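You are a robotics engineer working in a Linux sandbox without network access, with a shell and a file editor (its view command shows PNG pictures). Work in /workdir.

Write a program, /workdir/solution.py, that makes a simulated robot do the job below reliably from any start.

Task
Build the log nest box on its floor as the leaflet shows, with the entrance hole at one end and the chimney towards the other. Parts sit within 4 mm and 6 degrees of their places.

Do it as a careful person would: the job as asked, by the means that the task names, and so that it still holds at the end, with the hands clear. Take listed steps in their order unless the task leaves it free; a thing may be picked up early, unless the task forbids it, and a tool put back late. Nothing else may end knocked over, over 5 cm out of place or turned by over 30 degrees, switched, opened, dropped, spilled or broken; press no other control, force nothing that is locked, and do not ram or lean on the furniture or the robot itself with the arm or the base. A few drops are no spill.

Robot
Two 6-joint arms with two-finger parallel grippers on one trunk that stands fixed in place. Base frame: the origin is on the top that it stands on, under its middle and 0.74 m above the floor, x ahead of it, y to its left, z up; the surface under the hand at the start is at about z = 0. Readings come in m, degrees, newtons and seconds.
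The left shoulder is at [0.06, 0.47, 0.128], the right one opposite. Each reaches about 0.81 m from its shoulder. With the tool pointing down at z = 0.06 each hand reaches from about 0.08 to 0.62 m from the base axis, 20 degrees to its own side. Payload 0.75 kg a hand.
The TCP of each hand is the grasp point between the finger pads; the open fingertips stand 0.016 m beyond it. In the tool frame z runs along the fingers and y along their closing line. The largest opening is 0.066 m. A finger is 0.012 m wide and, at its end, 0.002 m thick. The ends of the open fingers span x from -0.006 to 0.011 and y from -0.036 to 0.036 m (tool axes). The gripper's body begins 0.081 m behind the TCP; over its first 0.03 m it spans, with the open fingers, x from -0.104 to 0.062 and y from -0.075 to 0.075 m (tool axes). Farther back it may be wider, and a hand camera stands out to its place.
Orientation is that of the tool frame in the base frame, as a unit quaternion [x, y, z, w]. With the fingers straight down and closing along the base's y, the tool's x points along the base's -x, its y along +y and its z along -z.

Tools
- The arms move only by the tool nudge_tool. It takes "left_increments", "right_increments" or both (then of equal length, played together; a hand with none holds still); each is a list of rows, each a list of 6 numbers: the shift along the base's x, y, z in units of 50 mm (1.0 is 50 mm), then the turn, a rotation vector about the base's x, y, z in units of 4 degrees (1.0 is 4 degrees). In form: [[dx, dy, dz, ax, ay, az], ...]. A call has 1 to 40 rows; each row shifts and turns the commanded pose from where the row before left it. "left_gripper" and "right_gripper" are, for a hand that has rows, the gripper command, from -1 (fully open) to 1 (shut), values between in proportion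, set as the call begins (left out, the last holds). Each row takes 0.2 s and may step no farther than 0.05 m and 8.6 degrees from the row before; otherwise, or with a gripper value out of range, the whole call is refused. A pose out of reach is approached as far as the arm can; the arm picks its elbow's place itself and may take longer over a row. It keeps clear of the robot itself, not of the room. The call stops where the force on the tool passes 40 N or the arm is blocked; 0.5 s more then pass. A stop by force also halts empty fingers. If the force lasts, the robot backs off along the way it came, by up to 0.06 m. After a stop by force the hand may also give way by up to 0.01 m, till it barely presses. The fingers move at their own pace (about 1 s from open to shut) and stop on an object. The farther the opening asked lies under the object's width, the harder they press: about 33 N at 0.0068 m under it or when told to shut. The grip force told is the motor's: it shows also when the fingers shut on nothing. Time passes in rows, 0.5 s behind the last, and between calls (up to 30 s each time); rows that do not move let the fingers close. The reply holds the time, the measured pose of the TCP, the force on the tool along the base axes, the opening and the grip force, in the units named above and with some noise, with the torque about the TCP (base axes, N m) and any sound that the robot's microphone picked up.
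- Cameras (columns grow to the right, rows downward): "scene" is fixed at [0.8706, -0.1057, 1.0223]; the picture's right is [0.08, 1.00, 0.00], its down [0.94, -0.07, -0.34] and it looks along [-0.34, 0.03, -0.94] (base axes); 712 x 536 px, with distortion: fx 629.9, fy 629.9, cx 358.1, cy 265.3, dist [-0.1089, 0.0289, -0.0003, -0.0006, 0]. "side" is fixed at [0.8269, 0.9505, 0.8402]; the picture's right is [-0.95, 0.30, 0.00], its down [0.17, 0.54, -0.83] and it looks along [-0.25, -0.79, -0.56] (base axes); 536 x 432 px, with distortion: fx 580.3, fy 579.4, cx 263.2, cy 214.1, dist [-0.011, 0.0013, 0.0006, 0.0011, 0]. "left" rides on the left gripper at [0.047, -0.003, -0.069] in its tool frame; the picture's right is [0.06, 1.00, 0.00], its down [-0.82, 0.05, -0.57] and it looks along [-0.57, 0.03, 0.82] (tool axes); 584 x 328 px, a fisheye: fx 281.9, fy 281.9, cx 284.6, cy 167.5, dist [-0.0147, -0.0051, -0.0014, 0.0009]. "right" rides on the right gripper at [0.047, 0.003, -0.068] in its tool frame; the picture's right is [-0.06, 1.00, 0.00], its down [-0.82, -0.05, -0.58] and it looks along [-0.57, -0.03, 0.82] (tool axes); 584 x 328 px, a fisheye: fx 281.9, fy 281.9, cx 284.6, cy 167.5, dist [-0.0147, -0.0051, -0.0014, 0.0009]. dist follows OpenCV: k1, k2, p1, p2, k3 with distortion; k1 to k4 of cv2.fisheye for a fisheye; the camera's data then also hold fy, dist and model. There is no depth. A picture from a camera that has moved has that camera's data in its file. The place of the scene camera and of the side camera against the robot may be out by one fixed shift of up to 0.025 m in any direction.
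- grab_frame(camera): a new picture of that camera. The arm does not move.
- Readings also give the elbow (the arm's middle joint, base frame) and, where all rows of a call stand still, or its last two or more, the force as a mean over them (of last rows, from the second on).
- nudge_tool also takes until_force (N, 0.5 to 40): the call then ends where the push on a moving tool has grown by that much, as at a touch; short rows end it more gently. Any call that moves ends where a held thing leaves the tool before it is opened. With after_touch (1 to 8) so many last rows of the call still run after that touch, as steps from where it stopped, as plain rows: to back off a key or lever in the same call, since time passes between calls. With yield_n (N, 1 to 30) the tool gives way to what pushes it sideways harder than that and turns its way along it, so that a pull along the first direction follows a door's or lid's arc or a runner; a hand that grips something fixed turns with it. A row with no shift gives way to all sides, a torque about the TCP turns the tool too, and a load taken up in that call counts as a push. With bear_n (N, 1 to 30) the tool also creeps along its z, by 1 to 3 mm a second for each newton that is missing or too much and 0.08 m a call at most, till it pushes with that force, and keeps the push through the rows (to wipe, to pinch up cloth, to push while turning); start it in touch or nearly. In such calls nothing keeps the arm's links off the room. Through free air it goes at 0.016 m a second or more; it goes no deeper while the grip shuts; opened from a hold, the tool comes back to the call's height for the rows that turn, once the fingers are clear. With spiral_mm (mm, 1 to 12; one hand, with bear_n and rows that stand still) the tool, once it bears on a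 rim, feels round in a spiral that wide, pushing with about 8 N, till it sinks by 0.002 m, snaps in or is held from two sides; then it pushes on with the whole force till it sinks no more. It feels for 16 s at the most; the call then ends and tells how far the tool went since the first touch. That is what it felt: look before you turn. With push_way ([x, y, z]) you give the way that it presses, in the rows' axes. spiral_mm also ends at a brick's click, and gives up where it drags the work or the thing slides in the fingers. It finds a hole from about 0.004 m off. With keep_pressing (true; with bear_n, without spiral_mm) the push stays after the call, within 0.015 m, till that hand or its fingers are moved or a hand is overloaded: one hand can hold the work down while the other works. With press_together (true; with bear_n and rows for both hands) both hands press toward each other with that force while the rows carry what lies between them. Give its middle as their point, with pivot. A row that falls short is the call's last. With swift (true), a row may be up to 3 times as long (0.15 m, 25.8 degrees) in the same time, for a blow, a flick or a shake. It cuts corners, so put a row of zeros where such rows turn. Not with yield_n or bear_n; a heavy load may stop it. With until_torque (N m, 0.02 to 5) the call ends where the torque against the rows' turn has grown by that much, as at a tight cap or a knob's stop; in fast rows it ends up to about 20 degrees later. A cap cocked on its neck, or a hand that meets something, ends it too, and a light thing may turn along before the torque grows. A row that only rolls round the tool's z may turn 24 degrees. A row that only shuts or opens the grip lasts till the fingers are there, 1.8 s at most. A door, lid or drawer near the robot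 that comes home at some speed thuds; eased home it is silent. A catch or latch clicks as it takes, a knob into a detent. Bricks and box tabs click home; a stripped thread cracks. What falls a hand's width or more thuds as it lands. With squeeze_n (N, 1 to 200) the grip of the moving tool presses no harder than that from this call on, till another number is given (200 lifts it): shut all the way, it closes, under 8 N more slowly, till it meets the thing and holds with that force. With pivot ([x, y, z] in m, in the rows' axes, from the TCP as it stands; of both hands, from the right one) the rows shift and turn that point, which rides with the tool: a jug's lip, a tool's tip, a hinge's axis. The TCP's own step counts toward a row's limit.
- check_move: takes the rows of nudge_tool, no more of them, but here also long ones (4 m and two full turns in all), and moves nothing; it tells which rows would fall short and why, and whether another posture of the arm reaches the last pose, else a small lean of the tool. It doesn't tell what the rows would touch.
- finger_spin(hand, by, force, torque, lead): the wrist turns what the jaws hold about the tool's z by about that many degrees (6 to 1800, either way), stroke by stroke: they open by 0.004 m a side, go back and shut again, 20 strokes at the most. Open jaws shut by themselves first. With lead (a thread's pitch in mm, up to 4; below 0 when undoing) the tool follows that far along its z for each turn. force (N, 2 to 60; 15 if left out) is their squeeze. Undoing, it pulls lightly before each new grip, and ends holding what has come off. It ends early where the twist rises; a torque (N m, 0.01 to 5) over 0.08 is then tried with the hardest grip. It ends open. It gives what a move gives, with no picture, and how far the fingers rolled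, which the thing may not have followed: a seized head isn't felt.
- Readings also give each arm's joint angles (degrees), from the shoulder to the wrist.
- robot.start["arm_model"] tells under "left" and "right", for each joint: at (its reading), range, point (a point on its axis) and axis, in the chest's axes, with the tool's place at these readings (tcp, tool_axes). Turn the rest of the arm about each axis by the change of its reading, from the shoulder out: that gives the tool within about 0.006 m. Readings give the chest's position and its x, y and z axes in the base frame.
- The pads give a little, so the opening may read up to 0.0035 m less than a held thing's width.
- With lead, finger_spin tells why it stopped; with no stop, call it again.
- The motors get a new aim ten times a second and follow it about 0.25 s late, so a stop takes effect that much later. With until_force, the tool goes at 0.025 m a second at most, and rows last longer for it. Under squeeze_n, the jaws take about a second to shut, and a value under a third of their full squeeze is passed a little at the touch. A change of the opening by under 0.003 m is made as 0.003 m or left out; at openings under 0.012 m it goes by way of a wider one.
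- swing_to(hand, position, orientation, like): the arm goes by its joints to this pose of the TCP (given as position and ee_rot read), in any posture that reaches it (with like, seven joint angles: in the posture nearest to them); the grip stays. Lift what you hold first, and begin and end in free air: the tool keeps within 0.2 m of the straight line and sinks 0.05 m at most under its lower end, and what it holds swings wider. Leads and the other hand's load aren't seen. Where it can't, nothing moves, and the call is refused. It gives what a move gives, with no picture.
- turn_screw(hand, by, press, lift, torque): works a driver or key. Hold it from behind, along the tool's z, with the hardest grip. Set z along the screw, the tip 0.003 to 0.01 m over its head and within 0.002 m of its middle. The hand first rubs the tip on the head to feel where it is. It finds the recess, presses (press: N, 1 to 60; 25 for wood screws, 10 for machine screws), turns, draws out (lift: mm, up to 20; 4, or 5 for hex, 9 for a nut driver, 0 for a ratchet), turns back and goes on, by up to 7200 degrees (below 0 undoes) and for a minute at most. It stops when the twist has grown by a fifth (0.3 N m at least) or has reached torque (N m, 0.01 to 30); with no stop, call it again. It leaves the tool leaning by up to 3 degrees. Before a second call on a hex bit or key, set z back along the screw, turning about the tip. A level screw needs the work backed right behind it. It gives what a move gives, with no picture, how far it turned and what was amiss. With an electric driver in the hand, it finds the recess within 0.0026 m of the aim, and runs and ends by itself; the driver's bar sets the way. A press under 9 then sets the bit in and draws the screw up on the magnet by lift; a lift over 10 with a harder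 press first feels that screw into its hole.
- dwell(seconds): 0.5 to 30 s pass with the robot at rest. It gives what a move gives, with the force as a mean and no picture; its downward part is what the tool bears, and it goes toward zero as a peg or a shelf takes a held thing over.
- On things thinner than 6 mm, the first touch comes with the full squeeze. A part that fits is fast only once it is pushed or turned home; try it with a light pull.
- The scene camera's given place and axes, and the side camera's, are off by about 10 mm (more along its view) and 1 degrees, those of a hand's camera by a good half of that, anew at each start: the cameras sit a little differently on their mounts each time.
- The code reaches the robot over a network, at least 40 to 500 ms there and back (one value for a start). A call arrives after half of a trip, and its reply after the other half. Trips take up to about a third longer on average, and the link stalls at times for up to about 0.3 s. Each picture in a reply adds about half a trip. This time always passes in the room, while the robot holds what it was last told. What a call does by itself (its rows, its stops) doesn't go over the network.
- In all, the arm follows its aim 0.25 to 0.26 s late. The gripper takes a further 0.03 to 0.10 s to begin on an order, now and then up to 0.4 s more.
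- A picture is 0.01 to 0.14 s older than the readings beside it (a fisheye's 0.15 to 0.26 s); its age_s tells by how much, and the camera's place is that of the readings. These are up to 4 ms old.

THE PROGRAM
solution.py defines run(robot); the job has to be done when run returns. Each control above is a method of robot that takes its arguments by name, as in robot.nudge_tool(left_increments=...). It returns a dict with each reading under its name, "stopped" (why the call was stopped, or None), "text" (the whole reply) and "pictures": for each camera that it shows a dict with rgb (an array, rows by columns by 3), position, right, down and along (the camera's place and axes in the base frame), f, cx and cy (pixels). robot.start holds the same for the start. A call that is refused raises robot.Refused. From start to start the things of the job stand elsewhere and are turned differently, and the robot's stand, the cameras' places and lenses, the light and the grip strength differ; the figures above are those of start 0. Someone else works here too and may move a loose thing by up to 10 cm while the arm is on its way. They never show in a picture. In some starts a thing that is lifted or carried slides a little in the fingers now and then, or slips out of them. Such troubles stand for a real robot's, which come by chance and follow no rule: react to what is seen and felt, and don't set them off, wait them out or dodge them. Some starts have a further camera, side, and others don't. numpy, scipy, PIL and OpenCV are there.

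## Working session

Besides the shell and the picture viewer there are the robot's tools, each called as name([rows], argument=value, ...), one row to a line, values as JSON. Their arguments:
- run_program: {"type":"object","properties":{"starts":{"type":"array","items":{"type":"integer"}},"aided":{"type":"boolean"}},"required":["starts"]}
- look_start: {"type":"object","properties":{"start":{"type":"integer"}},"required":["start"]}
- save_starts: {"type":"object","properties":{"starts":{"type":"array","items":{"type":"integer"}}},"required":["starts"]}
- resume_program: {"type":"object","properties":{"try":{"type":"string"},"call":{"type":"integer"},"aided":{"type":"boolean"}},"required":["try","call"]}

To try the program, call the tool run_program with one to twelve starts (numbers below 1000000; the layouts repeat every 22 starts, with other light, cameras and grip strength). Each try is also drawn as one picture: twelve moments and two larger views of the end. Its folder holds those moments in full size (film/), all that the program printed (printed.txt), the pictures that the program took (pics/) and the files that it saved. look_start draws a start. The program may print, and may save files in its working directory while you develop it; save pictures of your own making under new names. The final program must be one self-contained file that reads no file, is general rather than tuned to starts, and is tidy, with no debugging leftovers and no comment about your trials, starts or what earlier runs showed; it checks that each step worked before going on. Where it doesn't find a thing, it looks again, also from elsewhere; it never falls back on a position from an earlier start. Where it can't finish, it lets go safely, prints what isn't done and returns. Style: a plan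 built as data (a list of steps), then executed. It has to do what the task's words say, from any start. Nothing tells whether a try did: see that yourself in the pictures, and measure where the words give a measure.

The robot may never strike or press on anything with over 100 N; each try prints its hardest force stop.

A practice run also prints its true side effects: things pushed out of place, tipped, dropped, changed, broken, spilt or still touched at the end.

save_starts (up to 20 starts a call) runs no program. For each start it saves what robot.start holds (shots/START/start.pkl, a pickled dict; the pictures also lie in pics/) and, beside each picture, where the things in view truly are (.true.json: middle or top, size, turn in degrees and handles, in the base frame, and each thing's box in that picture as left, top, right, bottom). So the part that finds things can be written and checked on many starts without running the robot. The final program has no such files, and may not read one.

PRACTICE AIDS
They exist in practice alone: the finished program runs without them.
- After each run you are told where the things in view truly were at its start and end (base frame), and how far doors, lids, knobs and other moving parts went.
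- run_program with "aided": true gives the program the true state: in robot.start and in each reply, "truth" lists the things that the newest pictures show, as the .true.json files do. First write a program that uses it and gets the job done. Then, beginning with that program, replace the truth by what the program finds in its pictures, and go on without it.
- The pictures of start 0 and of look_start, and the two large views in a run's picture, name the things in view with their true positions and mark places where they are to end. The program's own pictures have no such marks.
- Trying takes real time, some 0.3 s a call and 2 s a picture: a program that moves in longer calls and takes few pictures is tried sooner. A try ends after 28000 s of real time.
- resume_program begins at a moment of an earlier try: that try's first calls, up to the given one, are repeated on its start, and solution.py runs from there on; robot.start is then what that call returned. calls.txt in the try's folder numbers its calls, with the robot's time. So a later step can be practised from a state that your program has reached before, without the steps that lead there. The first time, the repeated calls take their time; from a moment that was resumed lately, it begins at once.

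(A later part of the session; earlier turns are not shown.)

```bash
cd /workdir; cat src/f_bench.py
```

```text
# ---------------------------------------------------------------- the bench: what lies where, and free ways through it

STOCK = {"board": 1, "floor": 1, "roof": 1, "log": 12, "leaflet": 1, "plain gable": 1, "entrance gable": 1, "ridge pole": 1, "chimney": 1}
OTHER_GABLE = {"plain gable": "entrance gable", "entrance gable": "plain gable"}
TABLE = Thing("table", np.eye(4))
SURE = spread((1, 1, 0.3), (0.15, 0.15, 0.5))
SEATED, JUST_LET_GO, ROUGHLY = spread((0.45, 0.45, 0.2), (0.15, 0.15, 0.3)), spread(2, 2), spread(3, 3)


class Bench:
    def __init__(self, robot):
        self.robot = robot
        self.arms = left, right = Arm(robot, "left"), Arm(robot, "right")
        left.other, right.other = right, left
        self.things, self.built, self.missing = [], {}, dict(STOCK)
        self.covered, self.suspects, self.failures = set(), set(), []
        self.cameras = [camera for camera in ("scene", "side") if camera in robot.start["pictures"]]
        self.evidence, self.hunted = {"gable": 0, "roof": 0}, False
        self.balance, self.fixed, self.overview, self.close_up = {}, {}, None, None

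    def the(self, kind):
        return next((thing for thing in self.things if thing.kind == kind), None)

    def holder(self, thing):
        return next((arm for arm in self.arms if arm.load is thing), None)

    def besides(self, *these):
        return [thing for thing in self.things if thing not in these]

    def lying(self, *but):
        return [thing for thing in self.besides(*but) if not self.holder(thing)]

    def loose(self):
        return [thing for thing in self.lying(*self.built) if thing.kind not in FIXTURES]

    def nearest_first(self, point):
        return sorted(self.arms, key=lambda arm: np.linalg.norm(arm.shoulder - point))

    # -- pictures

    def grab(self, camera):
        return self.robot.grab_frame(camera=camera)["pictures"][camera]

    def fixed_view(self, camera):
        picture = self.grab(camera)
        if camera not in self.balance:
            self.balance[camera] = white_balance(picture["rgb"])
        view = View(picture, self.balance[camera])
        view.screens = [part for arm in self.arms for part in arm.body() + [Thing("base", pose(arm.shoulder))]]
        if camera in self.fixed:
            view.T = self.fixed[camera]
        elif self.things:
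            tie = Tie(view, view.T, spread(25, 1.2))
            search([view], self.things, view, tie.doubt, 20000)
            fit([view], self.things, [tie], (6, 4, 3, 2, 2))
            self.fixed[camera] = view.T
        return view

    def box_view(self):
        """The box from above, which shows best how its parts stand over one another."""
        view = self.fixed_view("scene")
        view.subjects, view.weight = [*self.built, *(arm.load for arm in self.arms if arm.load)], 2.5
        return view

    def hand_view(self, arm, picture, q):
        arm.note(camera_pose(picture) @ inverse(arm.read_mount), q)
        view = View(picture, self.balance[arm.side])
        view.T = arm.tool() @ arm.mount
        view.riding, view.screens = gripper(inverse(arm.mount), arm.width)[:2], arm.other.body()
        return view

    def look(self, *arms):
        """Takes a picture with each of these hands and fits all poses to them. Tells how well each thing is borne out."""
        views = {arm: self.hand_view(arm, self.grab(arm.side), arm.q) for arm in arms}
        at_the_box = self.built and any(np.linalg.norm((arm.tool() - self.the("floor").T)[:2, 3]) < 0.12 for arm in arms)
        support = self.adjust(views, self.box_view() if at_the_box else None)
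        if any(support[thing].doubtful and support[thing].expected > 30 for thing in self.loose() + [self.the("floor")]):
            self.glance()
        return support

    def tie(self, thing, views=(), slack=0):
        """A held thing is tied to its hand's camera, a built one to the part below it, and any other to where it lay."""
        arm, base = self.holder(thing), self.built.get(thing)
        if arm in views:
            tool = arm.tool()
            A = carried(thing.T[:3, 3] - apply(tool, PINCH))
            doubt = A @ spread((2, 0.4, 2), (2, 3, 0.8), tool[:3, :3]) @ A.T
            return Tie(thing, inverse(arm.mount) @ arm.grip, doubt * (1 + 8 * slack), views[arm])
        if base:
            return Tie(thing, inverse(base.T) @ thing.T, thing.doubt + slack * spread(4, 3), base)
        return Tie(thing, thing.T, (spread(3, 2) if arm else thing.doubt) + slack * spread((8, 8, 0), (0, 0, 5)))

    def adjust(self, views, from_above=None):
        pictures, before = list(views.values()), {thing: thing.T for thing in self.things}
        ties = {thing: self.tie(thing, views) for thing in self.things}
        for upset in False, True:
            for thing, T in before.items():
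                thing.T = T
            for arm, view in views.items():
                view.T = arm.tool() @ arm.mount
                ties[view] = Tie(view, view.T, arm.camera_doubt())
                if upset or np.trace(ties[view].doubt[3:, 3:]) > (1.5 * DEG) ** 2:
                    search([view], self.lying(), view, ties[view].doubt, 20000)
                    if arm.load:
                        arm.load.T = view.T @ ties[arm.load].offset
            support = fit(pictures, self.things, list(ties.values()), (9, 5, 3, 2, 2))
            if all(support[view].expected < 60 or support[view].share > 0.4 for view in pictures) or upset:
                break
            for arm in views:
                arm.forget(0, 4)
        if from_above and not any(support[thing].poor for thing in from_above.subjects if thing not in self.covered):
            fit(pictures + [from_above], self.things, [*ties.values(), Tie(from_above, from_above.T, spread(3, 0.2))], (4, 3, 2, 2))
        for thing in self.things:
            if (support[thing].poor if thing in self.built else support[thing].doubtful) and thing not in self.covered:
                support[thing] = self.recapture(pictures, self.tie(thing, views, 1), 4000) or support[thing]
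        self.take_in(views, support, before)
        return support

    def recapture(self, pictures, tie, count):
        """Searches as far as its tie allows for a thing with all that is built on it. Gives its support if it is found."""
        group = [tie.item]
        for thing, base in self.built.items():
            group += [thing] * (base in group)
        before, ties = [thing.T for thing in group], [tie] + [self.tie(thing) for thing in group[1:]]
        search(pictures, self.things, tie.item, tie.doubt, count, group[1:])
        support = fit(pictures, self.things, ties, (6, 4, 2, 2), group)[tie.item]
        if support.good and support.share > 0.55 and support.found >= 20 and np.trace(support.doubt[:3, :3]) < (3 * MM) ** 2:
            return support
        for thing, T in zip(group, before):
            thing.T = T
        return None

    def take_in(self, views, support, before):
        """Keeps what a fit has borne out, and undoes the rest."""
        for arm, view in views.items():
            if not support[view].poor:
                arm.learn(view.T, support[view].doubt)
            if arm.load and support[arm.load].good:
                arm.grip = arm.mount @ inverse(view.T) @ arm.load.T
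        box_seen = any(support[thing].good for thing in self.built)
        for thing in self.things:
            arm, seated = self.holder(thing), self.built.get(thing)
            if arm:
                thing.T = arm.tool() @ arm.grip
            elif support[thing].good and seated:
                thing.doubt = SEATED
                self.suspects.discard(thing)
            elif support[thing].good:
                self.settle(thing, support[thing].doubt)
            elif not (box_seen and thing in self.built):
                thing.T = before[thing]
            if seated and support[thing].poor and support[thing].expected > 40:
                self.suspects.add(thing)
            if support[thing].good and not (arm and thing.kind == "roof"):
                self.tell_apart(thing, list(views.values()))
        self.close_up = next(iter(views.values()))

    def tell_apart(self, thing, views):
        """Gathers evidence on which gable has the entrance, or at which end of the roof its peg stands."""
        matter = thing.kind.split()[-1]
        if self.evidence.get(matter, np.inf) < 2.5:
            rival = replace(thing, T=thing.T @ turn("z", 180)) if matter == "roof" else replace(thing, kind=OTHER_GABLE[thing.kind])
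            evidence = self.evidence[matter] + preference(views, self.besides(thing), thing, rival)
            if matter == "roof":
                evidence += sum(peg_shows(view, thing) - peg_shows(view, rival) for view in views)
            self.evidence[matter] = abs(evidence)
            if evidence < 0:
                thing.T = rival.T
            if evidence < 0 and matter == "gable":
                self.missing.update({kind: self.missing[other] for kind, other in OTHER_GABLE.items()})
                for gable in self.things:
                    gable.kind = OTHER_GABLE.get(gable.kind, gable.kind)

    def settle(self, thing, doubt):
        """Takes a thing that lies level to rest exactly so."""
        resting = Thing(thing.kind, levelled(thing.T))
        level = lay(resting, self.the("board"))
        metres, degrees = distance(resting.T, thing.T)
        if level and metres < 2 * MM and degrees < 2.5:
            thing.T, thing.doubt = resting.T, SURE + doubt * np.outer(*[(1, 1, 0, 0, 0, 1)] * 2)
        else:
            thing.doubt = spread(1, 0.7) + doubt

    # -- finding what is missing

    def unbuild(self, thing):
        below = self.built.pop(thing, None)
        self.built = {other: below if base is thing else base for other, base in self.built.items()}

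    def lose(self, thing):
        self.things.remove(thing)
        self.unbuild(thing)
        self.missing[thing.kind] += 1
        self.hunted = False

    def place_anew(self, thing, found):
        thing.T, thing.doubt = found.T, found.doubt
        if thing.kind == "roof":
            self.evidence["roof"] = 0

    def seek(self, view, kinds=STOCK, any_way_up=True):
        for kind in kinds:
            for found in find(view, self.things, kind, self.missing[kind], self.the("board"), any_way_up) if self.missing[kind] else []:
                self.things.append(found)
                self.place_anew(found, found)
                self.missing[kind] -= 1

    def glance(self, camera="scene"):
        """Checks with a fixed camera that the things still lie where they did, and looks for those that don't."""
        view = self.overview = self.fixed_view(camera)
        before = {thing: thing.T for thing in self.things}
        support = fit([view], self.things, [Tie(view, view.T, spread(3, 0.2))] + [Tie(t, t.T, spread(1.5, 1)) for t in before], (3, 2))
        self.fixed[camera] = view.T
        for thing, T in before.items():
            thing.T = T
        floor = self.the("floor")
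        if support[floor].poor and self.recapture([view], Tie(floor, floor.T, spread((45, 45, 0.01), (0.01, 0.01, 12))), 30000):
            floor.doubt = spread((10, 10, 0.3), (0.15, 0.15, 5))
        suspects = [thing for thing in self.loose() if support[thing].doubtful]
        while suspects:
            known, thing = self.besides(*suspects), suspects.pop()
            thing.doubt = thing.doubt + ROUGHLY
            for found in find(view, known, thing.kind, 1, self.the("board"), least=0.45):
                self.place_anew(thing, found)
        self.seek(view)

    def peer(self, point, distance=0.24):
        """Looks at a point from above with the nearest free hand that can."""
        for arm in self.nearest_first(point):
            postures = [] if arm.load else list(self.viewpoints(arm, point, (distance, distance + 0.08), (45, 60, 75), 50 * MM))
            if postures:
                self.travel(arm, min(postures, key=lambda q: arm.strain(q) + 2 * (arm.tool(q) @ arm.mount)[2, 2]), FULL_WIDTH)
                return self.look(arm)
        return None

    def examine(self, thing):
        """Settles from the latest pictures how a thing lies, be it flat or aslant. Tells whether it is there at all."""
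        views, known = [self.overview, self.close_up], self.besides(thing)
        flat = [replace(thing, T=levelled(thing.T) @ roll) for roll in ROLLS.get(thing.kind, [UPRIGHT])]
        tried = [(refine(views[1:], known, variant, self.the("board")), variant) for variant in flat]
        if max(share for share, _ in tried) < 0.8:
            tried += fallen(views, known, thing.kind, self.the("board"), thing.middle, 0.1)
        for found in likeliest(views[1:], known, tried):
            thing.T = min((found.T @ twin for twin in HALF_TURNS), key=lambda T: distance(T, thing.T)[1])
            self.settle(thing, spread(1, 1))
            return True
        return False

    def inspect(self):
        """Takes a close look at each top part that seems to have left the box, and each thing that is only roughly placed."""
        hidden = self.covered if self.the("roof") else self.suspects
        for thing in [thing for thing in self.built if thing in self.suspects - hidden]:
            if all(self.peer(thing.middle, distance) and thing in self.suspects for distance in (0.2, 0.3)):
                self.lose(thing)
        self.suspects.clear()
        for thing in self.loose() + [self.the("floor")]:
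            if thing.doubt[0, 0] > 0.7 * ROUGHLY[0, 0]:
                if self.peer(thing.middle) and thing.kind != "floor" and not self.examine(thing):
                    self.lose(thing)
                thing.doubt = np.minimum(thing.doubt, 0.6 * ROUGHLY)

    def hunt(self):
        """Looks for what is missing with the fixed cameras, and then with the hands' from all over the table."""
        for arm in self.arms:
            self.park(arm)
        for camera in self.cameras:
            if any(self.missing.values()):
                self.glance(camera)
                self.inspect()
        for x, y in itertools.product((0, 0.2, -0.2), (0, 0.3, -0.3, 0.55, -0.55)):
            if any(self.missing.values()) and self.peer(apply(self.the("board").T, np.array([x, y, 0])), 0.3):
                self.seek(self.close_up)
                self.inspect()
        self.hunted = True

    def first_sight(self, camera):
        """Finds the things with a fixed camera, whose height and tilt are fitted to their known sizes."""
        view = self.overview = self.fixed_view(camera)
        self.seek(view, ("board", "floor", "roof", "log"), False)
        if self.things:
            fit([view], self.things, [Tie(view, view.T, spread(20, 1.2))] + [Tie(t, t.T, t.doubt) for t in self.things], (6, 4, 3, 2, 2))
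        self.fixed[camera] = view.T
        self.seek(view, ("leaflet", "log", "ridge pole", "chimney"), False)
        self.seek(view)
        for thing in self.things:
            thing.doubt = np.minimum(thing.doubt, ROUGHLY)

    def calibrate(self, arm):
        """Looks over the arm's side of the board from several postures, to learn where its camera and tool truly are."""
        board, floor = self.the("board"), self.the("floor")
        end = min((apply(board.T, np.array([0, y, BOARD_TOP])) for y in (-0.33, 0.33)), key=lambda p: np.linalg.norm(p - arm.shoulder))
        shots, postures = [], []
        for share, opening in (0.35, 66), (0, 40), (0.4, 24), (0.8, 66), (1, 44):
            free = self.viewpoints(arm, floor.middle + share * (end - floor.middle), (0.3, 0.38), (45, 60, 75), 70 * MM)
            if postures:
                free = sorted(free, key=lambda q: arm.strain(q) - min(np.minimum(np.abs(q - old), 0.8).sum() for old in postures))
            else:
                free = sorted(free, key=lambda q: arm.strain(q) + 3 * (arm.tool(q) @ arm.mount)[2, 2])
            for q in free[:1]:
                self.travel(arm, q, opening * MM)
                shots.append((self.grab(arm.side), arm.width))
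                postures.append(arm.q)
        balances = [white_balance(picture["rgb"]) for picture, _ in shots]
        self.balance[arm.side] = np.median(balances, axis=0)
        mounts = [inverse(arm.frames(q)[-1]) @ camera_pose(picture) for (picture, _), q in zip(shots, postures)]
        arm.read_mount = moved(mounts[0], np.mean([gap(mount, mounts[0]) for mount in mounts], axis=0))
        arm.mount = find_mount([(View(picture, self.balance[arm.side]), width) for picture, width in shots], arm.read_mount)
        for (picture, arm.width), q in zip(shots, postures):
            self.adjust({arm: self.hand_view(arm, picture, q)})

    # -- free postures and ways

    def room(self, arm, q, opening=None, most=40 * MM):
        """How much room the arm and its load have in that posture: from the things, and from the other arm, which is given more."""
        body, load = arm.body(q, opening), arm.cargo(q)
        from_things = min(clearance(body[:3] + load, self.lying() + [TABLE], most), 3 * clearance(body[3:], self.lying(), most / 3))
        from_arm = clearance(body + load, arm.other.body() + arm.other.cargo(), most + 10 * MM)
        return np.array([from_things, max(from_arm - 10 * MM, from_arm / 2)])

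    def headroom(self, T, opening):
        """How far the fingers stay above the board and the table, up to a few millimetres."""
        return clearance(gripper(T, opening)[:2], [self.the("board"), TABLE], 3 * MM)

    def viewpoints(self, arm, point, distances, elevations, room):
        """Free postures in which the hand's camera sees a point beside the fingertips."""
        away = point - arm.shoulder
        for azimuth, elevation, far, flip in itertools.product((-70, -35, 0, 35, 70), elevations, distances, (0, 180)):
            sight = tool_pose(*point, np.arctan2(away[1], away[0]) / DEG + azimuth, 90 - elevation) @ shift(z=-far) @ turn("z", flip)
            q = arm.joints_for(sight @ turn("y", 18) @ pose(-arm.mount[:3, 3]))
            if arm.strain(q) < 1.5 and self.room(arm, q, FULL_WIDTH, room).min() > room - MM:
                yield q

    def way(self, arm, goal, opening):
        """Postures that lead to the goal: up by the shoulder, across and down, if need be after backing out along the fingers."""
        opening, usual = max(opening or 0, arm.width), np.array([6, 9]) * MM

        def clear(a, b, need):
            count = 2 + int(np.abs(b - a) @ (0.6, 0.6, 0.4, 0.2, 0.2, 0.12) / (20 * MM))
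            return all((self.room(arm, q, opening, np.max(need) + MM) >= need).all() for q in np.linspace(a, b, count))

        def exits(q):
            room, back = self.room(arm, q, opening, 12 * MM), arm.joints_for(arm.tool(q) @ shift(z=-80 * MM))
            need = np.where(room > 0, usual * room / (12 * MM), -1)
            return [(q, need)] + ([(back, usual)] if arm.strain(back) < np.inf and clear(q, back, need) else [])

        if self.room(arm, goal, opening).min() <= 0:
            return None
        for margin, *ends in itertools.product((20 * MM, 12 * MM), exits(arm.q), exits(goal)):
            for level in 0, 0.08, 0.11, 0.14, 0.18, 0.22, 0.27, 0.33, 0.40, 0.47:
                tops = [arm.lifted(q, level) for q, _ in ends]
                if clear(*tops, margin) and all(clear(q, top, need) for (q, need), top in zip(ends, tops)):
                    way = [arm.q, ends[0][0], *tops, ends[1][0], goal]
                    return [q for last, q in zip(way, way[1:]) if q is not last]
        return None

    def travel(self, arm, goal, opening=None, make_room=True):
        make_room = make_room and not arm.other.load
        way = None if make_room and self.apart(arm, goal) < 35 * MM else self.way(arm, goal, opening)
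        if way is None and make_room:
            self.park(arm.other, False)
            way = self.way(arm, goal, opening)
        if way is None and not np.array_equal(goal, self.parked(arm)):
            self.park(arm, False)
            way = self.way(arm, goal, opening)
        if way is None:
            raise Trouble(f"the {arm.side} arm finds no free way")
        arm.move(*way, opening=opening)

    @staticmethod
    def apart(arm, q):
        """How near the arm and its load come to the other arm and its load in that posture, or a little below it."""
        others = arm.other.body() + arm.other.cargo()
        return min(clearance(arm.body(posture) + arm.cargo(posture), others) for posture in (q, arm.raised(q, -50 * MM)))

    @staticmethod
    def parked(arm):
        outward = np.sign(arm.shoulder[1]) * 40
        return arm.inverse_kinematics(shift(*arm.shoulder[:2]) @ turn("z", outward) @ tool_pose(0.31, 0, 0.28, lean=10))

    def park(self, arm, make_room=True):
        if np.abs(arm.q - self.parked(arm)).max() > 3 * DEG:
            self.travel(arm, self.parked(arm), make_room=make_room)

    def survey(self):
        for arm in self.arms:
            arm.move(arm.raised(arm.q, 80 * MM), self.parked(arm), opening=FULL_WIDTH)
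        for camera in self.cameras:
            if not (self.the("board") and self.the("floor")):
                self.first_sight(camera)
        if not (self.the("board") and self.the("floor")):
            raise Trouble("the board with the floor on it is not to be seen")
        for arm in self.arms:
            self.calibrate(arm)
            self.park(arm)
```

```bash
cd /workdir; cat src/g_routes.py
```

```text
# ---------------------------------------------------------------- choosing grasps and routes

@dataclass(eq=False)
class Grasp:
    """The tool's pose in the frame of the thing that it holds, before and after the pads have squared that thing."""
    T: np.ndarray
    squared: np.ndarray
    thickness: float
    cost: float


LENS = np.array([(47, 0, -69)]) * MM
LEANS, CROSSES, SIDES = range(-60, 61, 10), (0, -12, 12, -24, 24, -32, 32), (turn("x", 90), turn("x", -90))


def grasps(kind, spots, thickness, crosses=(0,), leans=LEANS, frames=(UPRIGHT,)):
    """Grasps at these spots (mm along, mm up) that lean along the thing or across it, and leave the camera its view."""
    made, off_centre = [], 10 if kind == "roof" else 30
    for frame, (along, up), about, lean, cross in itertools.product(frames, spots, (0, 180), leans, crosses):
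        spot = frame @ shift(along * MM, 0, max(up, abs(cross) / 6) * MM) @ turn("z", about)
        T, squared = (spot @ turn("x", tilt) @ turn("y", 180 - lean) @ pose(-PINCH) for tilt in (cross, 0))
        sight = SHAPES[kind].clearance(apply(squared, LENS), 35 * MM) / MM
        if sight > 18:
            made.append(Grasp(T, squared if cross else T, thickness * MM, (along / off_centre) ** 2 + abs(cross) / 6 + (35 - sight) / 10))
    return made


def bar_grasps(kind, alongs, up, thickness):
    return (grasps(kind, [(along, up) for along in alongs], thickness, CROSSES)
            + grasps(kind, [(along, 0) for along in alongs], thickness, frames=SIDES))


def gable_grasps(kind):
    """By its faces, or between its foot and its slot if it lies flat."""
    flat = [shift(z=29.8 * MM) @ side for side in SIDES]
    return (grasps(kind, [(0, 53), (-24, 50), (24, 50), (-46, 34), (46, 34)], 22, CROSSES)
            + grasps(kind, [(0, 8.5)], 59.5, (0,), (-10, 0, 10), flat) + grasps(kind, [(0, 4)], 59.5, (-12, 12), (-10, 0, 10), flat))


GRASPS = {
    "log": bar_grasps("log", (0, -16, 16, -32, 32), 1.5, 22),
    "plain gable": gable_grasps("plain gable"),
    "entrance gable": gable_grasps("entrance gable"),
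    "ridge pole": bar_grasps("ridge pole", (0, -12, 12, -24, 24, -36, 36), 2.5, 16),
    "roof": grasps("roof", [(along, 82) for along in (0, -13, 13, -24, 24)], 28),
    "chimney": grasps("chimney", [(0, 0)], 25.5, leans=range(-180, 180, 10), frames=(UPRIGHT, turn("z", 90))),
}
APPROACH = 0, 15 * MM, 40 * MM


def sideways(T):
    """Whether the fingers close along the z of the frame in which the tool has this pose."""
    return abs(T[2, 1]) > 0.6


def wrist_of(T):
    return apply(T, np.array([0, 0, -0.1]))


def cheapest(options, surcharge, most=7.0, patience=150):
    """The least costly of (cost, choice) pairs, once a surcharge that is slow to work out is added."""
    best = None
    for cost, choice in sorted(options, key=lambda option: option[0])[:patience]:
        if cost >= most:
            break
        total = cost + surcharge(choice)
        if total < most:
            most, best = total, choice
    return best


class Router:
    """Works out, for one thing and the places where it may go, how the hands can get it there."""

    def __init__(self, bench, thing, places=(), without=None):
        self.bench, self.thing, self.places = bench, thing, places
        self.around = bench.lying(thing, without)
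        self.grasps = GRASPS[thing.kind]
        self.known = {}

    @staticmethod
    def strain(arm, at, T, most_tilt=66):
        """The cost of the arm's posture when it holds the thing at that pose."""
        tool = at @ T
        tilt = np.arccos(np.clip(-tool[2, 2], -1, 1)) / DEG
        if tilt > most_tilt or sideways(tool) and most_tilt < 90:
            return np.inf
        return arm.strain(arm.joints_for(tool)) + 0.5 * (tilt / 55) ** 2

    def squeeze(self, arm, at, T, opening, ample=7 * MM):
        """The surcharge for how tightly the arm passes other things on its way down to the thing at that pose."""
        key = arm, at.tobytes(), T.tobytes(), opening
            things, board = self.around + [Thing(self.thing.kind, at)], self.bench.the("board")
            q, room = arm.posture(at @ T), 1.0
            for height in APPROACH:
                if room < 0.22:
                    break
                body = arm.body(arm.raised(q, height), opening)
                room = min(room, clearance(body[:2], [other for other in self.around if other is not board], ample) / ample,
                           clearance(body[2:], things + [TABLE], 15 * MM) / (15 * MM))
            self.known[key] = np.inf if room < 0.22 else (1 / room - 1) ** 2 + (1 - room)

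    def opening(self, arm, grasp):
        """The surcharge for taking the thing as it lies, and how wide to open for that."""
        options = [(min(grasp.thickness + spare * MM, FULL_WIDTH), cost) for spare, cost in ((24, 0), (17, 0.2), (11, 0.7))]
        return min(((cost + self.squeeze(arm, self.thing.T, grasp.T, opening), opening) for opening, cost in options
                    if self.bench.headroom(self.thing.T @ grasp.T, opening) > 0.8 * MM), default=(np.inf, None))

    def reach(self, arm, T):
        return min(self.strain(arm, place, T) for place in self.places)

    def ends(self, arm, T, thickness):
        """The surcharge for setting the thing in its place with that grasp, and the place."""
        options = [(self.strain(arm, place, T), place) for place in self.places]
        ample = (16 if self.thing.kind == "ridge pole" else 7) * MM
        options = [(cost + self.squeeze(arm, place, T, thickness + 10 * MM, ample), place) for cost, place in options if cost < np.inf]
        return min(options, key=lambda option: option[0], default=(np.inf, None))

    def caution(self, arm, grasp):
        """The surcharge for a grasp that is like one with which the arm has failed to take the thing."""
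        failed = [twins(thing.kind, np.eye(4)) @ other.T for thing, hand, other in self.bench.failures if thing is self.thing and hand is arm]
        return sum(1.5 * np.exp(-(min(distance(grasp.T, T)[1] for T in alike) / 20) ** 2) for alike in failed)

    def takes(self):
        """The arms and grasps that reach the thing as it lies, with their costs; none if something lies on it."""
        if "takes" not in self.known:
            pinned = clearance([Thing(self.thing.kind, shift(z=rise * MM) @ self.thing.T) for rise in (8, 20, 40)],
                               [other for other in self.bench.loose() if other in self.around], MM) < -3 * MM
            options = [(grasp.cost + self.strain(arm, self.thing.T, grasp.T) + self.caution(arm, grasp), (arm, grasp))
                       for arm in self.bench.arms for grasp in self.grasps if not pinned]
            self.known["takes"] = [option for option in options if option[0] < np.inf]
        return self.known["takes"]

    def receivers(self, arm, at_worst=np.inf):
        """The grasps from above, with the cost of reaching the place with them."""
        if (arm, at_worst) not in self.known:
            options = [(grasp.cost + min(at_worst, self.reach(arm, grasp.T)), grasp)
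                       for grasp in self.grasps if grasp.T is grasp.squared and not sideways(grasp.T)]
            self.known[arm, at_worst] = [option for option in options if option[0] < np.inf]
        return self.known[arm, at_worst]

    def place_is_open(self):
        options = [(cost, (arm, grasp)) for arm in self.bench.arms for cost, grasp in self.receivers(arm)]
        return cheapest(options, lambda choice: self.ends(choice[0], choice[1].T, choice[1].thickness)[0], 10) is not None

    def direct(self):
        """An arm and a grasp that serve both to take the thing and to set it in its place."""
        def surcharge(choice):
            arm, grasp = choice
            cost = self.opening(arm, grasp)[0]
            return cost if cost == np.inf else cost + self.ends(arm, grasp.squared, grasp.thickness)[0] - self.reach(arm, grasp.squared)

        return cheapest([(cost + self.reach(arm, grasp.squared), (arm, grasp)) for cost, (arm, grasp) in self.takes()], surcharge, 6.5)

    def apart(self, T, thickness, grasp):
        """The surcharge for how near two hands come that hold the thing at once."""
        key = T.tobytes(), grasp
            gone = T @ shift(z=-30 * MM) if sideways(T) else shift(z=30 * MM) @ T
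            room = min(clearance(gripper(giving, min(thickness + 20 * MM, FULL_WIDTH)), gripper(taking, grasp.thickness + 24 * MM), 25 * MM)
                       for giving, taking in [(gone, grasp.T)] + [(T, shift(z=rise * MM) @ grasp.T) for rise in (0, 28, 55)])
            self.known[key] = np.inf if room < 7 * MM else 0.6 * (25 * MM / room - 1) ** 2

    def taker(self, giver, T, thickness, most):
        """The cost and the grasp with which the other arm can take the thing over, to set it in its place or just upright."""
        arm, at_worst = giver.other, 3 if sideways(T) else np.inf

        def surcharge(grasp):
            cost = self.apart(T, thickness, grasp)
            if cost == np.inf:
                return cost
            return cost + min(at_worst, self.ends(arm, grasp.T, grasp.thickness)[0]) - min(at_worst, self.reach(arm, grasp.T))

        facing = {grasp: cost + self.caution(arm, grasp) for cost, grasp in self.receivers(arm, at_worst)
                  if np.linalg.norm(wrist_of(grasp.T) - wrist_of(T)) > 0.11}
        grasp = cheapest(zip(facing.values(), facing), surcharge, most, 40)
        return (np.inf, None) if grasp is None else (facing[grasp] + surcharge(grasp), grasp)

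    def relay(self):
        """An arm and a grasp with which to take the thing so that the other arm can take it over."""
        def surcharge(choice):
            arm, grasp = choice
            cost = self.opening(arm, grasp)[0]
            return cost if cost == np.inf else cost + self.taker(arm, grasp.squared, grasp.thickness, 7)[0]

        options = [(cost, (arm, grasp)) for cost, (arm, grasp) in self.takes()
                   if sideways(grasp.T) or abs(wrist_of(grasp.T)[0]) > 55 * MM and self.receivers(arm.other)]
        return cheapest(options, surcharge, 12, 40)

    def any_grasp(self):
        return cheapest(self.takes(), lambda choice: self.opening(*choice)[0], 12, 400)

    def meeting(self, giver, grasp):
        """Where in the air the giver should hold the thing for the other arm."""
        taker, held = giver.other, inverse(giver.grip)
        between = shift(*-(apply(held, PINCH) + apply(grasp.T, PINCH)) / 2)
        options = []
        for x, y, z, yaw in itertools.product((0.33, 0.37, 0.41, 0.45), (-0.06, 0, 0.06), (0.2, 0.25, 0.29, 0.33), range(0, 360, 15)):
            at = shift(x, y, z) @ turn("z", yaw) @ between
            cost = self.strain(giver, at, held, 110)
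            options.append((cost + self.strain(taker, at, grasp.T) if cost < np.inf else cost, at))

        def surcharge(at):
            giving, taking = giver.body(giver.joints_for(at @ held)), taker.body(taker.joints_for(at @ grasp.T))
            room = min(clearance(giving + taking + [Thing(self.thing.kind, at)], self.around, 50 * MM),
                       clearance(giving[3:], taking, 50 * MM), clearance(giving, taking[3:], 50 * MM))
            return np.inf if room < 24 * MM else 2 * (1 - room / (50 * MM))

        return cheapest(options, surcharge, 10)

    def spot(self, arm, away_from=None):
        """A free spot on or beside the board where the arm can put the thing down, well within reach and with room all round."""
        board, held = self.bench.the("board"), inverse(arm.grip)
        rest = levelled(turn("z", -heading(self.thing.T)) @ pose(rotation=self.thing.T[:3, :3]))
        others = [other for other in self.around if other is not board]
        next_grasps = [(cost, hand, grasp) for hand in self.bench.arms if self.places
                       for cost, grasp in sorted(self.receivers(hand), key=lambda option: option[0])[:8]]
        options = []
        for x, y, yaw in itertools.product(np.linspace(-0.14, 0.14, 8), np.linspace(-0.56, 0.56, 33), range(0, 360, 30)):
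            thing = Thing(self.thing.kind, board.T @ shift(x, y) @ turn("z", yaw) @ rest)
            reach = np.linalg.norm(thing.T[:3, 3] - arm.shoulder)
            if reach < 0.65 and lay(thing, board) and apply(thing.T, thing.shape.corners)[:, 0].max() < board.T[0, 3] + 0.17:
                near = 0 if away_from is None else 40 * max(0, 0.2 - np.linalg.norm(thing.middle - away_from))
                options.append((self.strain(arm, thing.T, held) + 8 * abs(reach - 0.45) + near + (abs(y) > board.shape.high[1]), thing))

        def surcharge(thing):
            room = clearance([thing], others, 60 * MM)
            if room < 10 * MM:
                return np.inf
            onward = min([self.strain(hand, thing.T, grasp.T) + cost for cost, hand, grasp in next_grasps] + [3])
            tight = min(9, self.squeeze(arm, thing.T, held, arm.thickness + 10 * MM))
            return 5 * (1 - room / (60 * MM)) + tight + onward * bool(next_grasps)

        thing = cheapest(options, surcharge, 19, len(options))
        return thing and thing.T
```

```bash
cd /workdir; cat src/h_job.py
```

```text
# ---------------------------------------------------------------- the plan, as the leaflet shows it

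@dataclass(eq=False)
class Step:
    """One part, its pose on the floor (x along the sills, towards the chimney) and the stage that it rests on."""
    stage: int
    kind: str
    place: np.ndarray
    on: int


SILL, COURSE, WALL = 18 * MM, 12 * MM, 56 * MM
EAVES = SILL + 6 * COURSE
ACROSS = turn("z", 90)

FOUNDATION = Step(1, "floor", np.eye(4), 0)
PLAN = [Step(1 + course, "log", shift(z=SILL + course * COURSE) @ turn("z", 90 * (course % 2)) @ shift(y=side * WALL), course)
        for course in range(1, 7) for side in (1, -1)] + [
    Step(8, "entrance gable", shift(-WALL, 0, EAVES) @ ACROSS, 7),
    Step(8, "plain gable", shift(WALL, 0, EAVES) @ ACROSS, 7),
    Step(9, "ridge pole", shift(z=EAVES + 67.5 * MM), 8),
    Step(10, "roof", shift(z=EAVES + 15.3 * MM), 8),
    Step(11, "chimney", shift(40.2 * MM, 0, EAVES + 126.6 * MM), 10),
]

# Where a part meets the parts below.
JOINTS = np.array([(-WALL, 0, 0), (WALL, 0, 0)])

# How high over its seat a part waits, and at what height it is sure to have engaged (mm). On a rim it is rubbed round.
DESCENTS = {"log": (13, 0), "plain gable": (14, 0), "entrance gable": (14, 0), "ridge pole": (22, 9), "roof": (22, 0), "chimney": (24, 11)}
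RUB = [shift()] + [shift(*turn("z", degrees)[:2, 0] * radius * MM) for radius, step in ((1.7, 60), (3.1, 36)) for degrees in range(0, 360, step)]

# A part that keeps catching at one end is aimed, try by try, so many mm towards that end and degrees about the other.
DODGES = (1.6, 0), (1.6, 0.7), (1.6, -0.7), (3, 0), (-1.6, 0), (0, 0)

MOST_SETBACKS = 12


def misfit(thing, seat):
    """How far a part is off its seat at each of its two joints: along, across and upwards."""
    joints = JOINTS * (0.2 if thing.kind == "chimney" else 1)
    return (apply(inverse(seat) @ nearest_twin(thing, seat), joints) - joints) * (1, 1, np.sign(seat[2, 2]))


def high_end(thing, seat):
    """The end at which a part is caught, 1 or -1 along its seat, or 0 if it lies about level."""
    rise, = np.diff(misfit(thing, seat)[:, 2])
    return np.sign(rise) * (abs(rise) > 7 * MM)


def underside(thing, T):
    return T[:3, 3] + (0, 0, thing.shape.low[2])


def squared(grip, grasp):
    """A thing's pose in the tool's frame once the pads have turned it parallel to themselves and centred it."""
    spot, normal = apply(grip @ grasp.squared, PINCH), (grip @ grasp.squared)[:3, 1]
    turned = moved(pose(spot), [0, 0, 0, *np.cross(normal, (0, 1, 0))]) @ pose(-spot) @ grip
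    return shift(y=-spot[1]) @ turned


# ---------------------------------------------------------------- carrying it out

class Builder:
    def __init__(self, robot):
        self.bench = Bench(robot)
        self.done, self.tries = {}, collections.Counter()
        self.snags, self.fumbled = collections.defaultdict(list), None

    def prepare(self):
        """Finds everything, and settles which way round the box is built: with its chimney towards the arm that will fetch that."""
        bench = self.bench
        bench.survey()
        floor = bench.the("floor")
        shoulder = bench.nearest_first((bench.the("chimney") or floor).middle)[0].shoulder
        floor.T = max(twins("floor", floor.T), key=lambda T: T[:3, 0] @ (shoulder - floor.middle))
        bench.built[floor] = None
        self.done[FOUNDATION] = floor

    def seat(self, step):
        """Where the part belongs on the parts below it as they truly lie, drawn a little towards its place on the floor."""
        floor, pull, joints = self.bench.the("floor"), 0.4 * MM, []
        for joint in apply(step.place, JOINTS):
            below = min((old for old in self.done if old.stage == step.on), key=lambda old: np.linalg.norm(old.place[:3, 3] - joint))
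            actual = apply(nearest_twin(self.done[below], floor.T @ below.place) @ inverse(below.place), joint)
            joints.append(actual + np.clip(apply(floor.T, joint) - actual, -pull, pull))
        T = floor.T @ step.place
        return moved(pose(np.mean(joints, axis=0), T[:3, :3]), [0, 0, 0, *np.cross(T[:3, 0], unit(joints[1] - joints[0]))])

    def places(self, step):
        return twins(step.kind, self.seat(step))

    def aim(self, step, thing):
        """The seat as the part is turned, or a pose a little beside it once the part has caught at one end."""
        place, snags = min(self.places(step), key=lambda T: distance(T, thing.T)[1]), self.snags[step]
        if not snags:
            return place
        end, (along, degrees) = np.sign(place[:3, 0] @ snags[-1]), DODGES[(len(snags) - 1) % len(DODGES)]
        return place @ shift(-end * WALL) @ turn("z", degrees) @ shift(end * (WALL + along * MM))

    def sits(self, step, thing):
        """Whether the right part is down in its seat."""
        seat = self.seat(step)
        off = misfit(thing, seat)
        return (thing.kind == step.kind and np.linalg.norm(off[:, :2].mean(0)) < (3 + 0.2 * self.tries[step]) * MM
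                and np.abs(off[:, 2]).max() < 3.5 * MM and distance(nearest_twin(thing, seat), seat)[1] < 5)

    def offset(self, step, thing):
        """How far a part stands beside its place on the floor, in that place's axes, and the place."""
        place = min(twins(step.kind, self.bench.the("floor").T @ step.place), key=lambda T: distance(T, thing.T)[1])
        return misfit(thing, place)[:, :2].mean(0), place

    def level(self, step, thing):
        """Takes a seated part to lie level at the height of its place."""
        floor = self.bench.the("floor")
        on_floor = levelled(inverse(floor.T) @ nearest_twin(thing, floor.T @ step.place))
        thing.T = floor.T @ shift(z=step.place[2, 3] - on_floor[2, 3]) @ on_floor

    # -- handling one part

    def watch(self, arm, q, subjects):
        """Sends the other hand to where its camera best shows the load in that posture, the subjects below it and the floor."""
        bench, watcher, floor = self.bench, arm.other, self.bench.the("floor")
        load, = arm.cargo(q)
        things = bench.lying() + [load]
        working = [part for height in (0, 70 * MM) for part in arm.body(arm.raised(q, height))] + [load]
        view = copy.copy(bench.close_up)
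        view.riding, view.screens = gripper(inverse(watcher.mount), FULL_WIDTH)[:2], arm.body(q)
        prior = np.linalg.inv(spread(3, 2))

        def blur(posture):
            if clearance(watcher.body(posture, FULL_WIDTH), working, 50 * MM) < 49 * MM:
                return np.inf
            view.T = watcher.tool(posture) @ watcher.mount
            line = view.outline(things, 8, list(dict.fromkeys([load, floor, *subjects])))
            J = np.hstack([line.pull, np.cross(line.point - load.T[:3, 3], line.pull)])
            parts = (J[np.isin(line.owner, [things.index(thing) for thing in group])] for group in ([load], subjects, [floor]))
            doubt = sum(share * np.linalg.inv(part.T @ part + prior) for share, part in zip((1, 1, 0.5), parts))
            return np.sqrt(np.diag(doubt) @ SEATING ** -2) + 0.1 * watcher.strain(posture)

        options = [posture for point in (load.middle, (load.middle + floor.middle) / 2)
                   for posture in bench.viewpoints(watcher, point, (0.17, 0.23, 0.3, 0.38), (15, 30, 45), 30 * MM)]
        best = min(options, key=blur, default=None)
        if best is None or blur(best) == np.inf:
            bench.park(watcher)
            return []
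        if blur(watcher.q) > 1.15 * blur(best):
            if bench.apart(watcher, best) < 35 * MM:
                bench.travel(arm, arm.raised(q, 60 * MM))
            bench.travel(watcher, best, FULL_WIDTH)
        return [watcher]

    def take(self, arm, thing, grasp, opening):
        """Grips a thing, be it lying or held by the other hand."""
        bench, giver = self.bench, self.bench.holder(thing)
        eyes = [arm] + [giver] * bool(giver)
        bench.failures.append((thing, arm, grasp))
        bench.travel(arm, arm.raised(arm.posture(thing.T @ grasp.T), 55 * MM), opening)
        if abs(arm.width - opening) > 4 * MM:
            arm.set_opening(opening)
        start = thing.T
        for _ in range(5):
            support = bench.look(*eyes)[thing]
            unseen = support.poor if giver else support.doubtful
            if unseen and thing.T is start and thing in bench.loose():
                bench.lose(thing)
            if unseen or np.greater(distance(thing.T, start), (15 * MM, 20)).any():
                raise Trouble(f"the {thing.kind} is not where it was")
            T = thing.T @ grasp.T
            if not giver and Router(bench, thing).squeeze(arm, thing.T, grasp.T, opening) == np.inf:
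                raise Trouble(f"the way to the {thing.kind} is no longer free")
            if arm.poise(T, apply(T, PINCH), TAKING, 26 * MM) < 5 * MM:
                break
        for _ in range(3):
            if abs(arm.tool()[2, 3] - T[2, 3]) > 1.5 * MM:
                arm.descend(T, apply(T, PINCH), TAKING, 0.3)
        if arm.tool()[2, 3] - T[2, 3] > 4 * MM:
            raise Trouble(f"the fingers met something on their way to the {thing.kind}")
        arm.set_opening(0)
        if not -5 * MM < arm.width - grasp.thickness < 7 * MM:
            arm.set_opening(opening)
            raise Trouble(f"the fingers missed the {thing.kind}")
        if giver:
            giver.set_opening(min(giver.thickness + 20 * MM, FULL_WIDTH))
            giver.load = None
        arm.load, arm.grip, arm.thickness = thing, inverse(arm.tool()) @ thing.T, grasp.thickness
        if arm.width < grasp.thickness:
            arm.grip = squared(arm.grip, grasp)
        bench.unbuild(thing)
        bench.failures.pop()
        self.fumbled = None
        if giver:
            giver.move(giver.withdrawn(55 * MM), pace=0.5)
            bench.park(giver, False)
        else:
            arm.move(arm.raised(arm.q, 50 * MM), pace=0.5)
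        self.check_load(arm)

    def check_load(self, arm, *watchers):
        if arm.has_lost_load() or self.bench.look(arm, *watchers)[arm.load].poor:
            raise Trouble(f"the {arm.load.kind} is no longer held as it was")

    def let_go(self, arm):
        """Opens the hand and lifts it clear."""
        arm.load.doubt = JUST_LET_GO
        arm.load = None
        arm.set_opening(min(arm.thickness + 10 * MM, FULL_WIDTH))
        arm.move(arm.withdrawn(55 * MM), pace=0.5)

    def lower(self, arm, T, tolerance=SEATING, bearing=False):
        """Lowers the load until its underside bears lightly at that pose."""
        arm.descend(shift(z=-1.5 * MM) @ T @ inverse(arm.grip), underside(arm.load, T), tolerance, 0.15, bearing)

    def rub(self, arm, T):
        """Rubs the load round on a rim, or only presses one that is caught at one end. Tells whether it sinks towards that pose."""
        rim = arm.load.T[2, 3]
        for aside in RUB[:1] if high_end(arm.load, T) else RUB:
            self.lower(arm, aside @ T, RUBBING, True)
            if arm.load.T[2, 3] < rim - 2.7 * MM or arm.has_lost_load():
                return True
        return False

    def bring_down(self, arm, place, engaged, watchers):
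        """Lowers the load to where it engages, and from there into its seat. Tells whether it is seen to be down."""
        def is_down(T, tolerance):
            self.check_load(arm, *watchers)
            return misfit(arm.load, T)[:, 2].max() < tolerance * MM

        goal = shift(z=engaged) @ place
        self.lower(arm, goal)
        if not (is_down(goal, 3.5) or self.rub(arm, goal) and is_down(goal, 3.5)):
            return False
        if engaged:
            self.lower(arm, shift(*(arm.load.T - place)[:2, 3]) @ place, bearing=True)
        return not engaged or is_down(place, 6.5)

    def centre(self, arm, step, watchers):
        """Pushes a seated load, within the play of the joints below it, towards its place on the floor."""
        for attempt in range(3):
            off, place = self.offset(step, arm.load)
            if np.linalg.norm(off) < (2 if step.kind == "chimney" else 1.2) * MM:
                break
            self.lower(arm, place @ shift(*np.clip(-0.5 * attempt * off, -2 * MM, 2 * MM), 1 * MM * np.sign(place[2, 2])), RUBBING, True)
            self.check_load(arm, *watchers)

    def set_in(self, arm, step, place):
        """Sets the arm's load in its seat, and lets go once it is seen to be down."""
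        bench, thing = self.bench, arm.load
        hover, engaged = np.array(DESCENTS[thing.kind]) * MM
        q = arm.posture(place @ inverse(arm.grip))
        below = [part for old, part in self.done.items() if old.stage >= step.on - 1 or step.kind == "roof"]
        watchers = self.watch(arm, arm.raised(q, hover), below)
        bench.travel(arm, arm.raised(q, hover + 25 * MM), make_room=not watchers)
        for _ in range(4):
            for _ in range(5):
                self.check_load(arm, *watchers)
                place = self.aim(step, thing)
                if arm.poise(place @ inverse(arm.grip), underside(thing, place), SEATING, hover) < 3 * MM:
                    break
            if thing.kind != step.kind:
                raise Trouble("this is the other gable")
            if self.bring_down(arm, place, engaged, watchers):
                self.centre(arm, step, watchers)
                bench.built[thing] = next(part for old, part in self.done.items() if old.stage == step.on)
                self.done[step] = thing
                self.let_go(arm)
                bench.look(arm, *watchers)
                if np.linalg.norm(self.offset(step, thing)[0]) > 2.6 * MM and self.tries[step] < 3 and step.kind != "chimney":
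                    del self.done[step]
                return
            if high_end(thing, place):
                self.snags[step].append(high_end(thing, place) * place[:3, 0])
            arm.move(arm.raised(arm.q, hover), pace=0.3)
        raise Trouble(f"the {thing.kind} does not go down into its place")

    def put_down(self, arm, away_from=None, places=()):
        """Lays the arm's load on a free spot of the board."""
        bench = self.bench
        at = Router(bench, arm.load, places).spot(arm, away_from)
        if at is None:
            raise Trouble(f"there is no room to put the {arm.load.kind} down")
        bench.travel(arm, arm.raised(arm.posture(at @ inverse(arm.grip)), 55 * MM))
        bench.look(arm)
        if distance(arm.load.T, at)[1] > 12:
            dangling = replace(arm.load)
            lay(dangling, bench.the("board"))
            at = dangling.T
        at = shift(z=max(0, 1.5 * MM - bench.headroom(at @ inverse(arm.grip), arm.thickness))) @ at
        arm.poise(at @ inverse(arm.grip), at[:3, 3], TAKING, 12 * MM)
        self.lower(arm, at)
        self.let_go(arm)
        bench.look(arm)

    def pick(self, router, choice):
        arm, grasp = choice
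        self.take(arm, router.thing, grasp, router.opening(arm, grasp)[1])
        return arm

    def clear_away(self, thing):
        router = Router(self.bench, thing)
        choice = router.any_grasp()
        if choice is None:
            raise Trouble(f"the {thing.kind} is in the way and cannot be taken")
        origin = thing.middle
        self.put_down(self.pick(router, choice), origin)

    # -- one step of the plan

    def fetch(self, step, parts):
        """Takes up one of the parts, or else clears away a thing that hinders. Tells which arm holds the part."""
        bench, places = self.bench, self.places(step)
        routers = [Router(bench, thing, places) for thing in parts]
        if routers[0].place_is_open():
            for routes in (Router.direct, Router.relay), (Router.any_grasp,):
                for router, route in itertools.product(routers, routes):
                    choice = route(router)
                    if choice:
                        return self.pick(router, choice)
        for thing in parts:
            near = sorted(bench.loose(), key=lambda other: min(clearance([other], [Thing(thing.kind, T)], 0.2) for T in (thing.T, places[0])))
            for other in near[:6]:
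                router = Router(bench, thing, places, other)
                if other is not thing and router.place_is_open() and router.any_grasp() and Router(bench, other).any_grasp():
                    return self.clear_away(other)
        raise Trouble(f"no {step.kind} can be brought to its place")

    def deliver(self, step, arm):
        """Gets a held part into its seat: at once, by way of the other hand, or else puts it down to take it anew."""
        bench = self.bench
        for _ in range(3):
            router, taker = Router(bench, arm.load, self.places(step)), arm.other
            cost, place = router.ends(arm, inverse(arm.grip), arm.thickness)
            grasp = None if cost < 6 else router.taker(arm, inverse(arm.grip), arm.thickness, min(cost, 12))[1]
            at = grasp and router.meeting(arm, grasp)
            if at is None:
                break
            bench.park(taker)
            bench.travel(arm, arm.posture(at @ inverse(arm.grip)))
            self.check_load(arm)
            self.take(taker, arm.load, grasp, grasp.thickness + 24 * MM)
            arm = taker
        if cost < 12:
            self.set_in(arm, step, place)
        else:
            self.put_down(arm, places=self.places(step))

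    def strays(self):
        """The things on the box that have no business there, uppermost first."""
        bench, floor = self.bench, self.bench.the("floor")
        over_floor = [thing for thing in bench.loose()
                      if (np.abs(apply(inverse(floor.T) @ thing.T, thing.shape.skin)[:, :2]).max(1) < 88 * MM).any()]
        return sorted(over_floor, key=lambda thing: -thing.middle[2]) + [thing for thing in bench.built if thing not in self.done.values()][::-1]

    def carry_out(self, step):
        """Makes one move towards the step. Parts nearest to the box go first, while its walls are low."""
        bench, strays = self.bench, self.strays()
        arm = next((arm for arm in bench.arms if arm.load), None)
        if arm and (strays or arm.load.kind != step.kind):
            return self.put_down(arm)
        if len(strays) > 1 or strays and strays[0].kind != step.kind:
            return self.clear_away(strays[0])
        if not arm:
            parts = strays or [thing for thing in bench.loose() if thing.kind == step.kind]
            if not parts:
                return bench.hunt()
            arm = self.fetch(step, sorted(parts, key=lambda thing: np.linalg.norm(thing.middle - bench.the("floor").middle)))
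        if arm:
            self.deliver(step, arm)

    # -- the whole job

    def review(self):
        """Looks over the bench, and strikes off each top part that is not in its seat. Tells which steps are left."""
        bench, top = self.bench, max(step.stage for step in self.done)
        bench.covered = {thing for step, thing in self.done.items() if FOUNDATION.stage < step.stage < top}
        bench.glance()
        bench.inspect()
        if any(bench.missing.values()) and not bench.hunted:
            bench.hunt()
        for step, thing in list(self.done.items())[1:]:
            if thing in bench.built and (step.stage < top or self.sits(step, thing)):
                self.level(step, thing)
            else:
                del self.done[step]
        return self.review() if max(step.stage for step in self.done) < top else [step for step in PLAN if step not in self.done]

    def recover(self):
        """After a mishap: notes what was dropped, gets the hands clear, and puts down a load that is ill held or has failed twice."""
        bench = self.bench
        for arm in sorted(bench.arms, key=lambda arm: arm.load is not None):
            if arm.has_lost_load():
                bench.lose(arm.load)
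                arm.load = None
            if not arm.load and arm.width < 32 * MM:
                arm.set_opening(max(arm.width + 10 * MM, 25 * MM))
            if bench.room(arm, arm.q).min() < 20 * MM:
                arm.move(arm.raised(arm.q, 50 * MM) if arm.load else arm.withdrawn(55 * MM), pace=0.4)
        for arm in bench.arms:
            if not arm.load:
                bench.park(arm, False)
        for arm in bench.arms:
            if arm.load and (bench.look(arm)[arm.load].poor or arm.load is self.fumbled):
                self.put_down(arm)
            self.fumbled = arm.load or self.fumbled

    def build(self):
        """Works through the plan until it is done or one step has failed too often. Tells which steps are left."""
        left, troubled = list(PLAN), False
        while left and self.tries[left[0]] < MOST_SETBACKS:
            step = None
            try:
                if troubled:
                    self.recover()
                if not self.done:
                    self.prepare()
                left, troubled = self.review(), False
                for step in left[:1]:
                    self.tries[step] += 1
                    self.carry_out(step)
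            except Exception as trouble:
                print(f"Stage {left[0].stage}: {trouble}.")
                self.tries[left[0]] += step is None
                troubled = True
        return left

    def finish(self):
        """Lays down whatever is still held, and takes both hands clear of the work."""
        for attempt in range(3):
            try:
                if attempt:
                    self.recover()
                for arm in self.bench.arms:
                    if arm.load:
                        self.put_down(arm)
                for arm in self.bench.arms:
                    self.bench.park(arm)
                return
            except Exception as trouble:
                print(f"While clearing up: {trouble}.")


def run(robot):
    builder = Builder(robot)
    left = builder.build()
    builder.finish()
    for step in left:
        print(f"Not done: the {step.kind} of stage {step.stage}.")
    if not left:
        worst = max(np.linalg.norm(builder.offset(step, thing)[0]) for step, thing in builder.done.items())
        print(f"The nest box is built. No part is seen more than {worst / MM:.1f} mm beside its place.")
```

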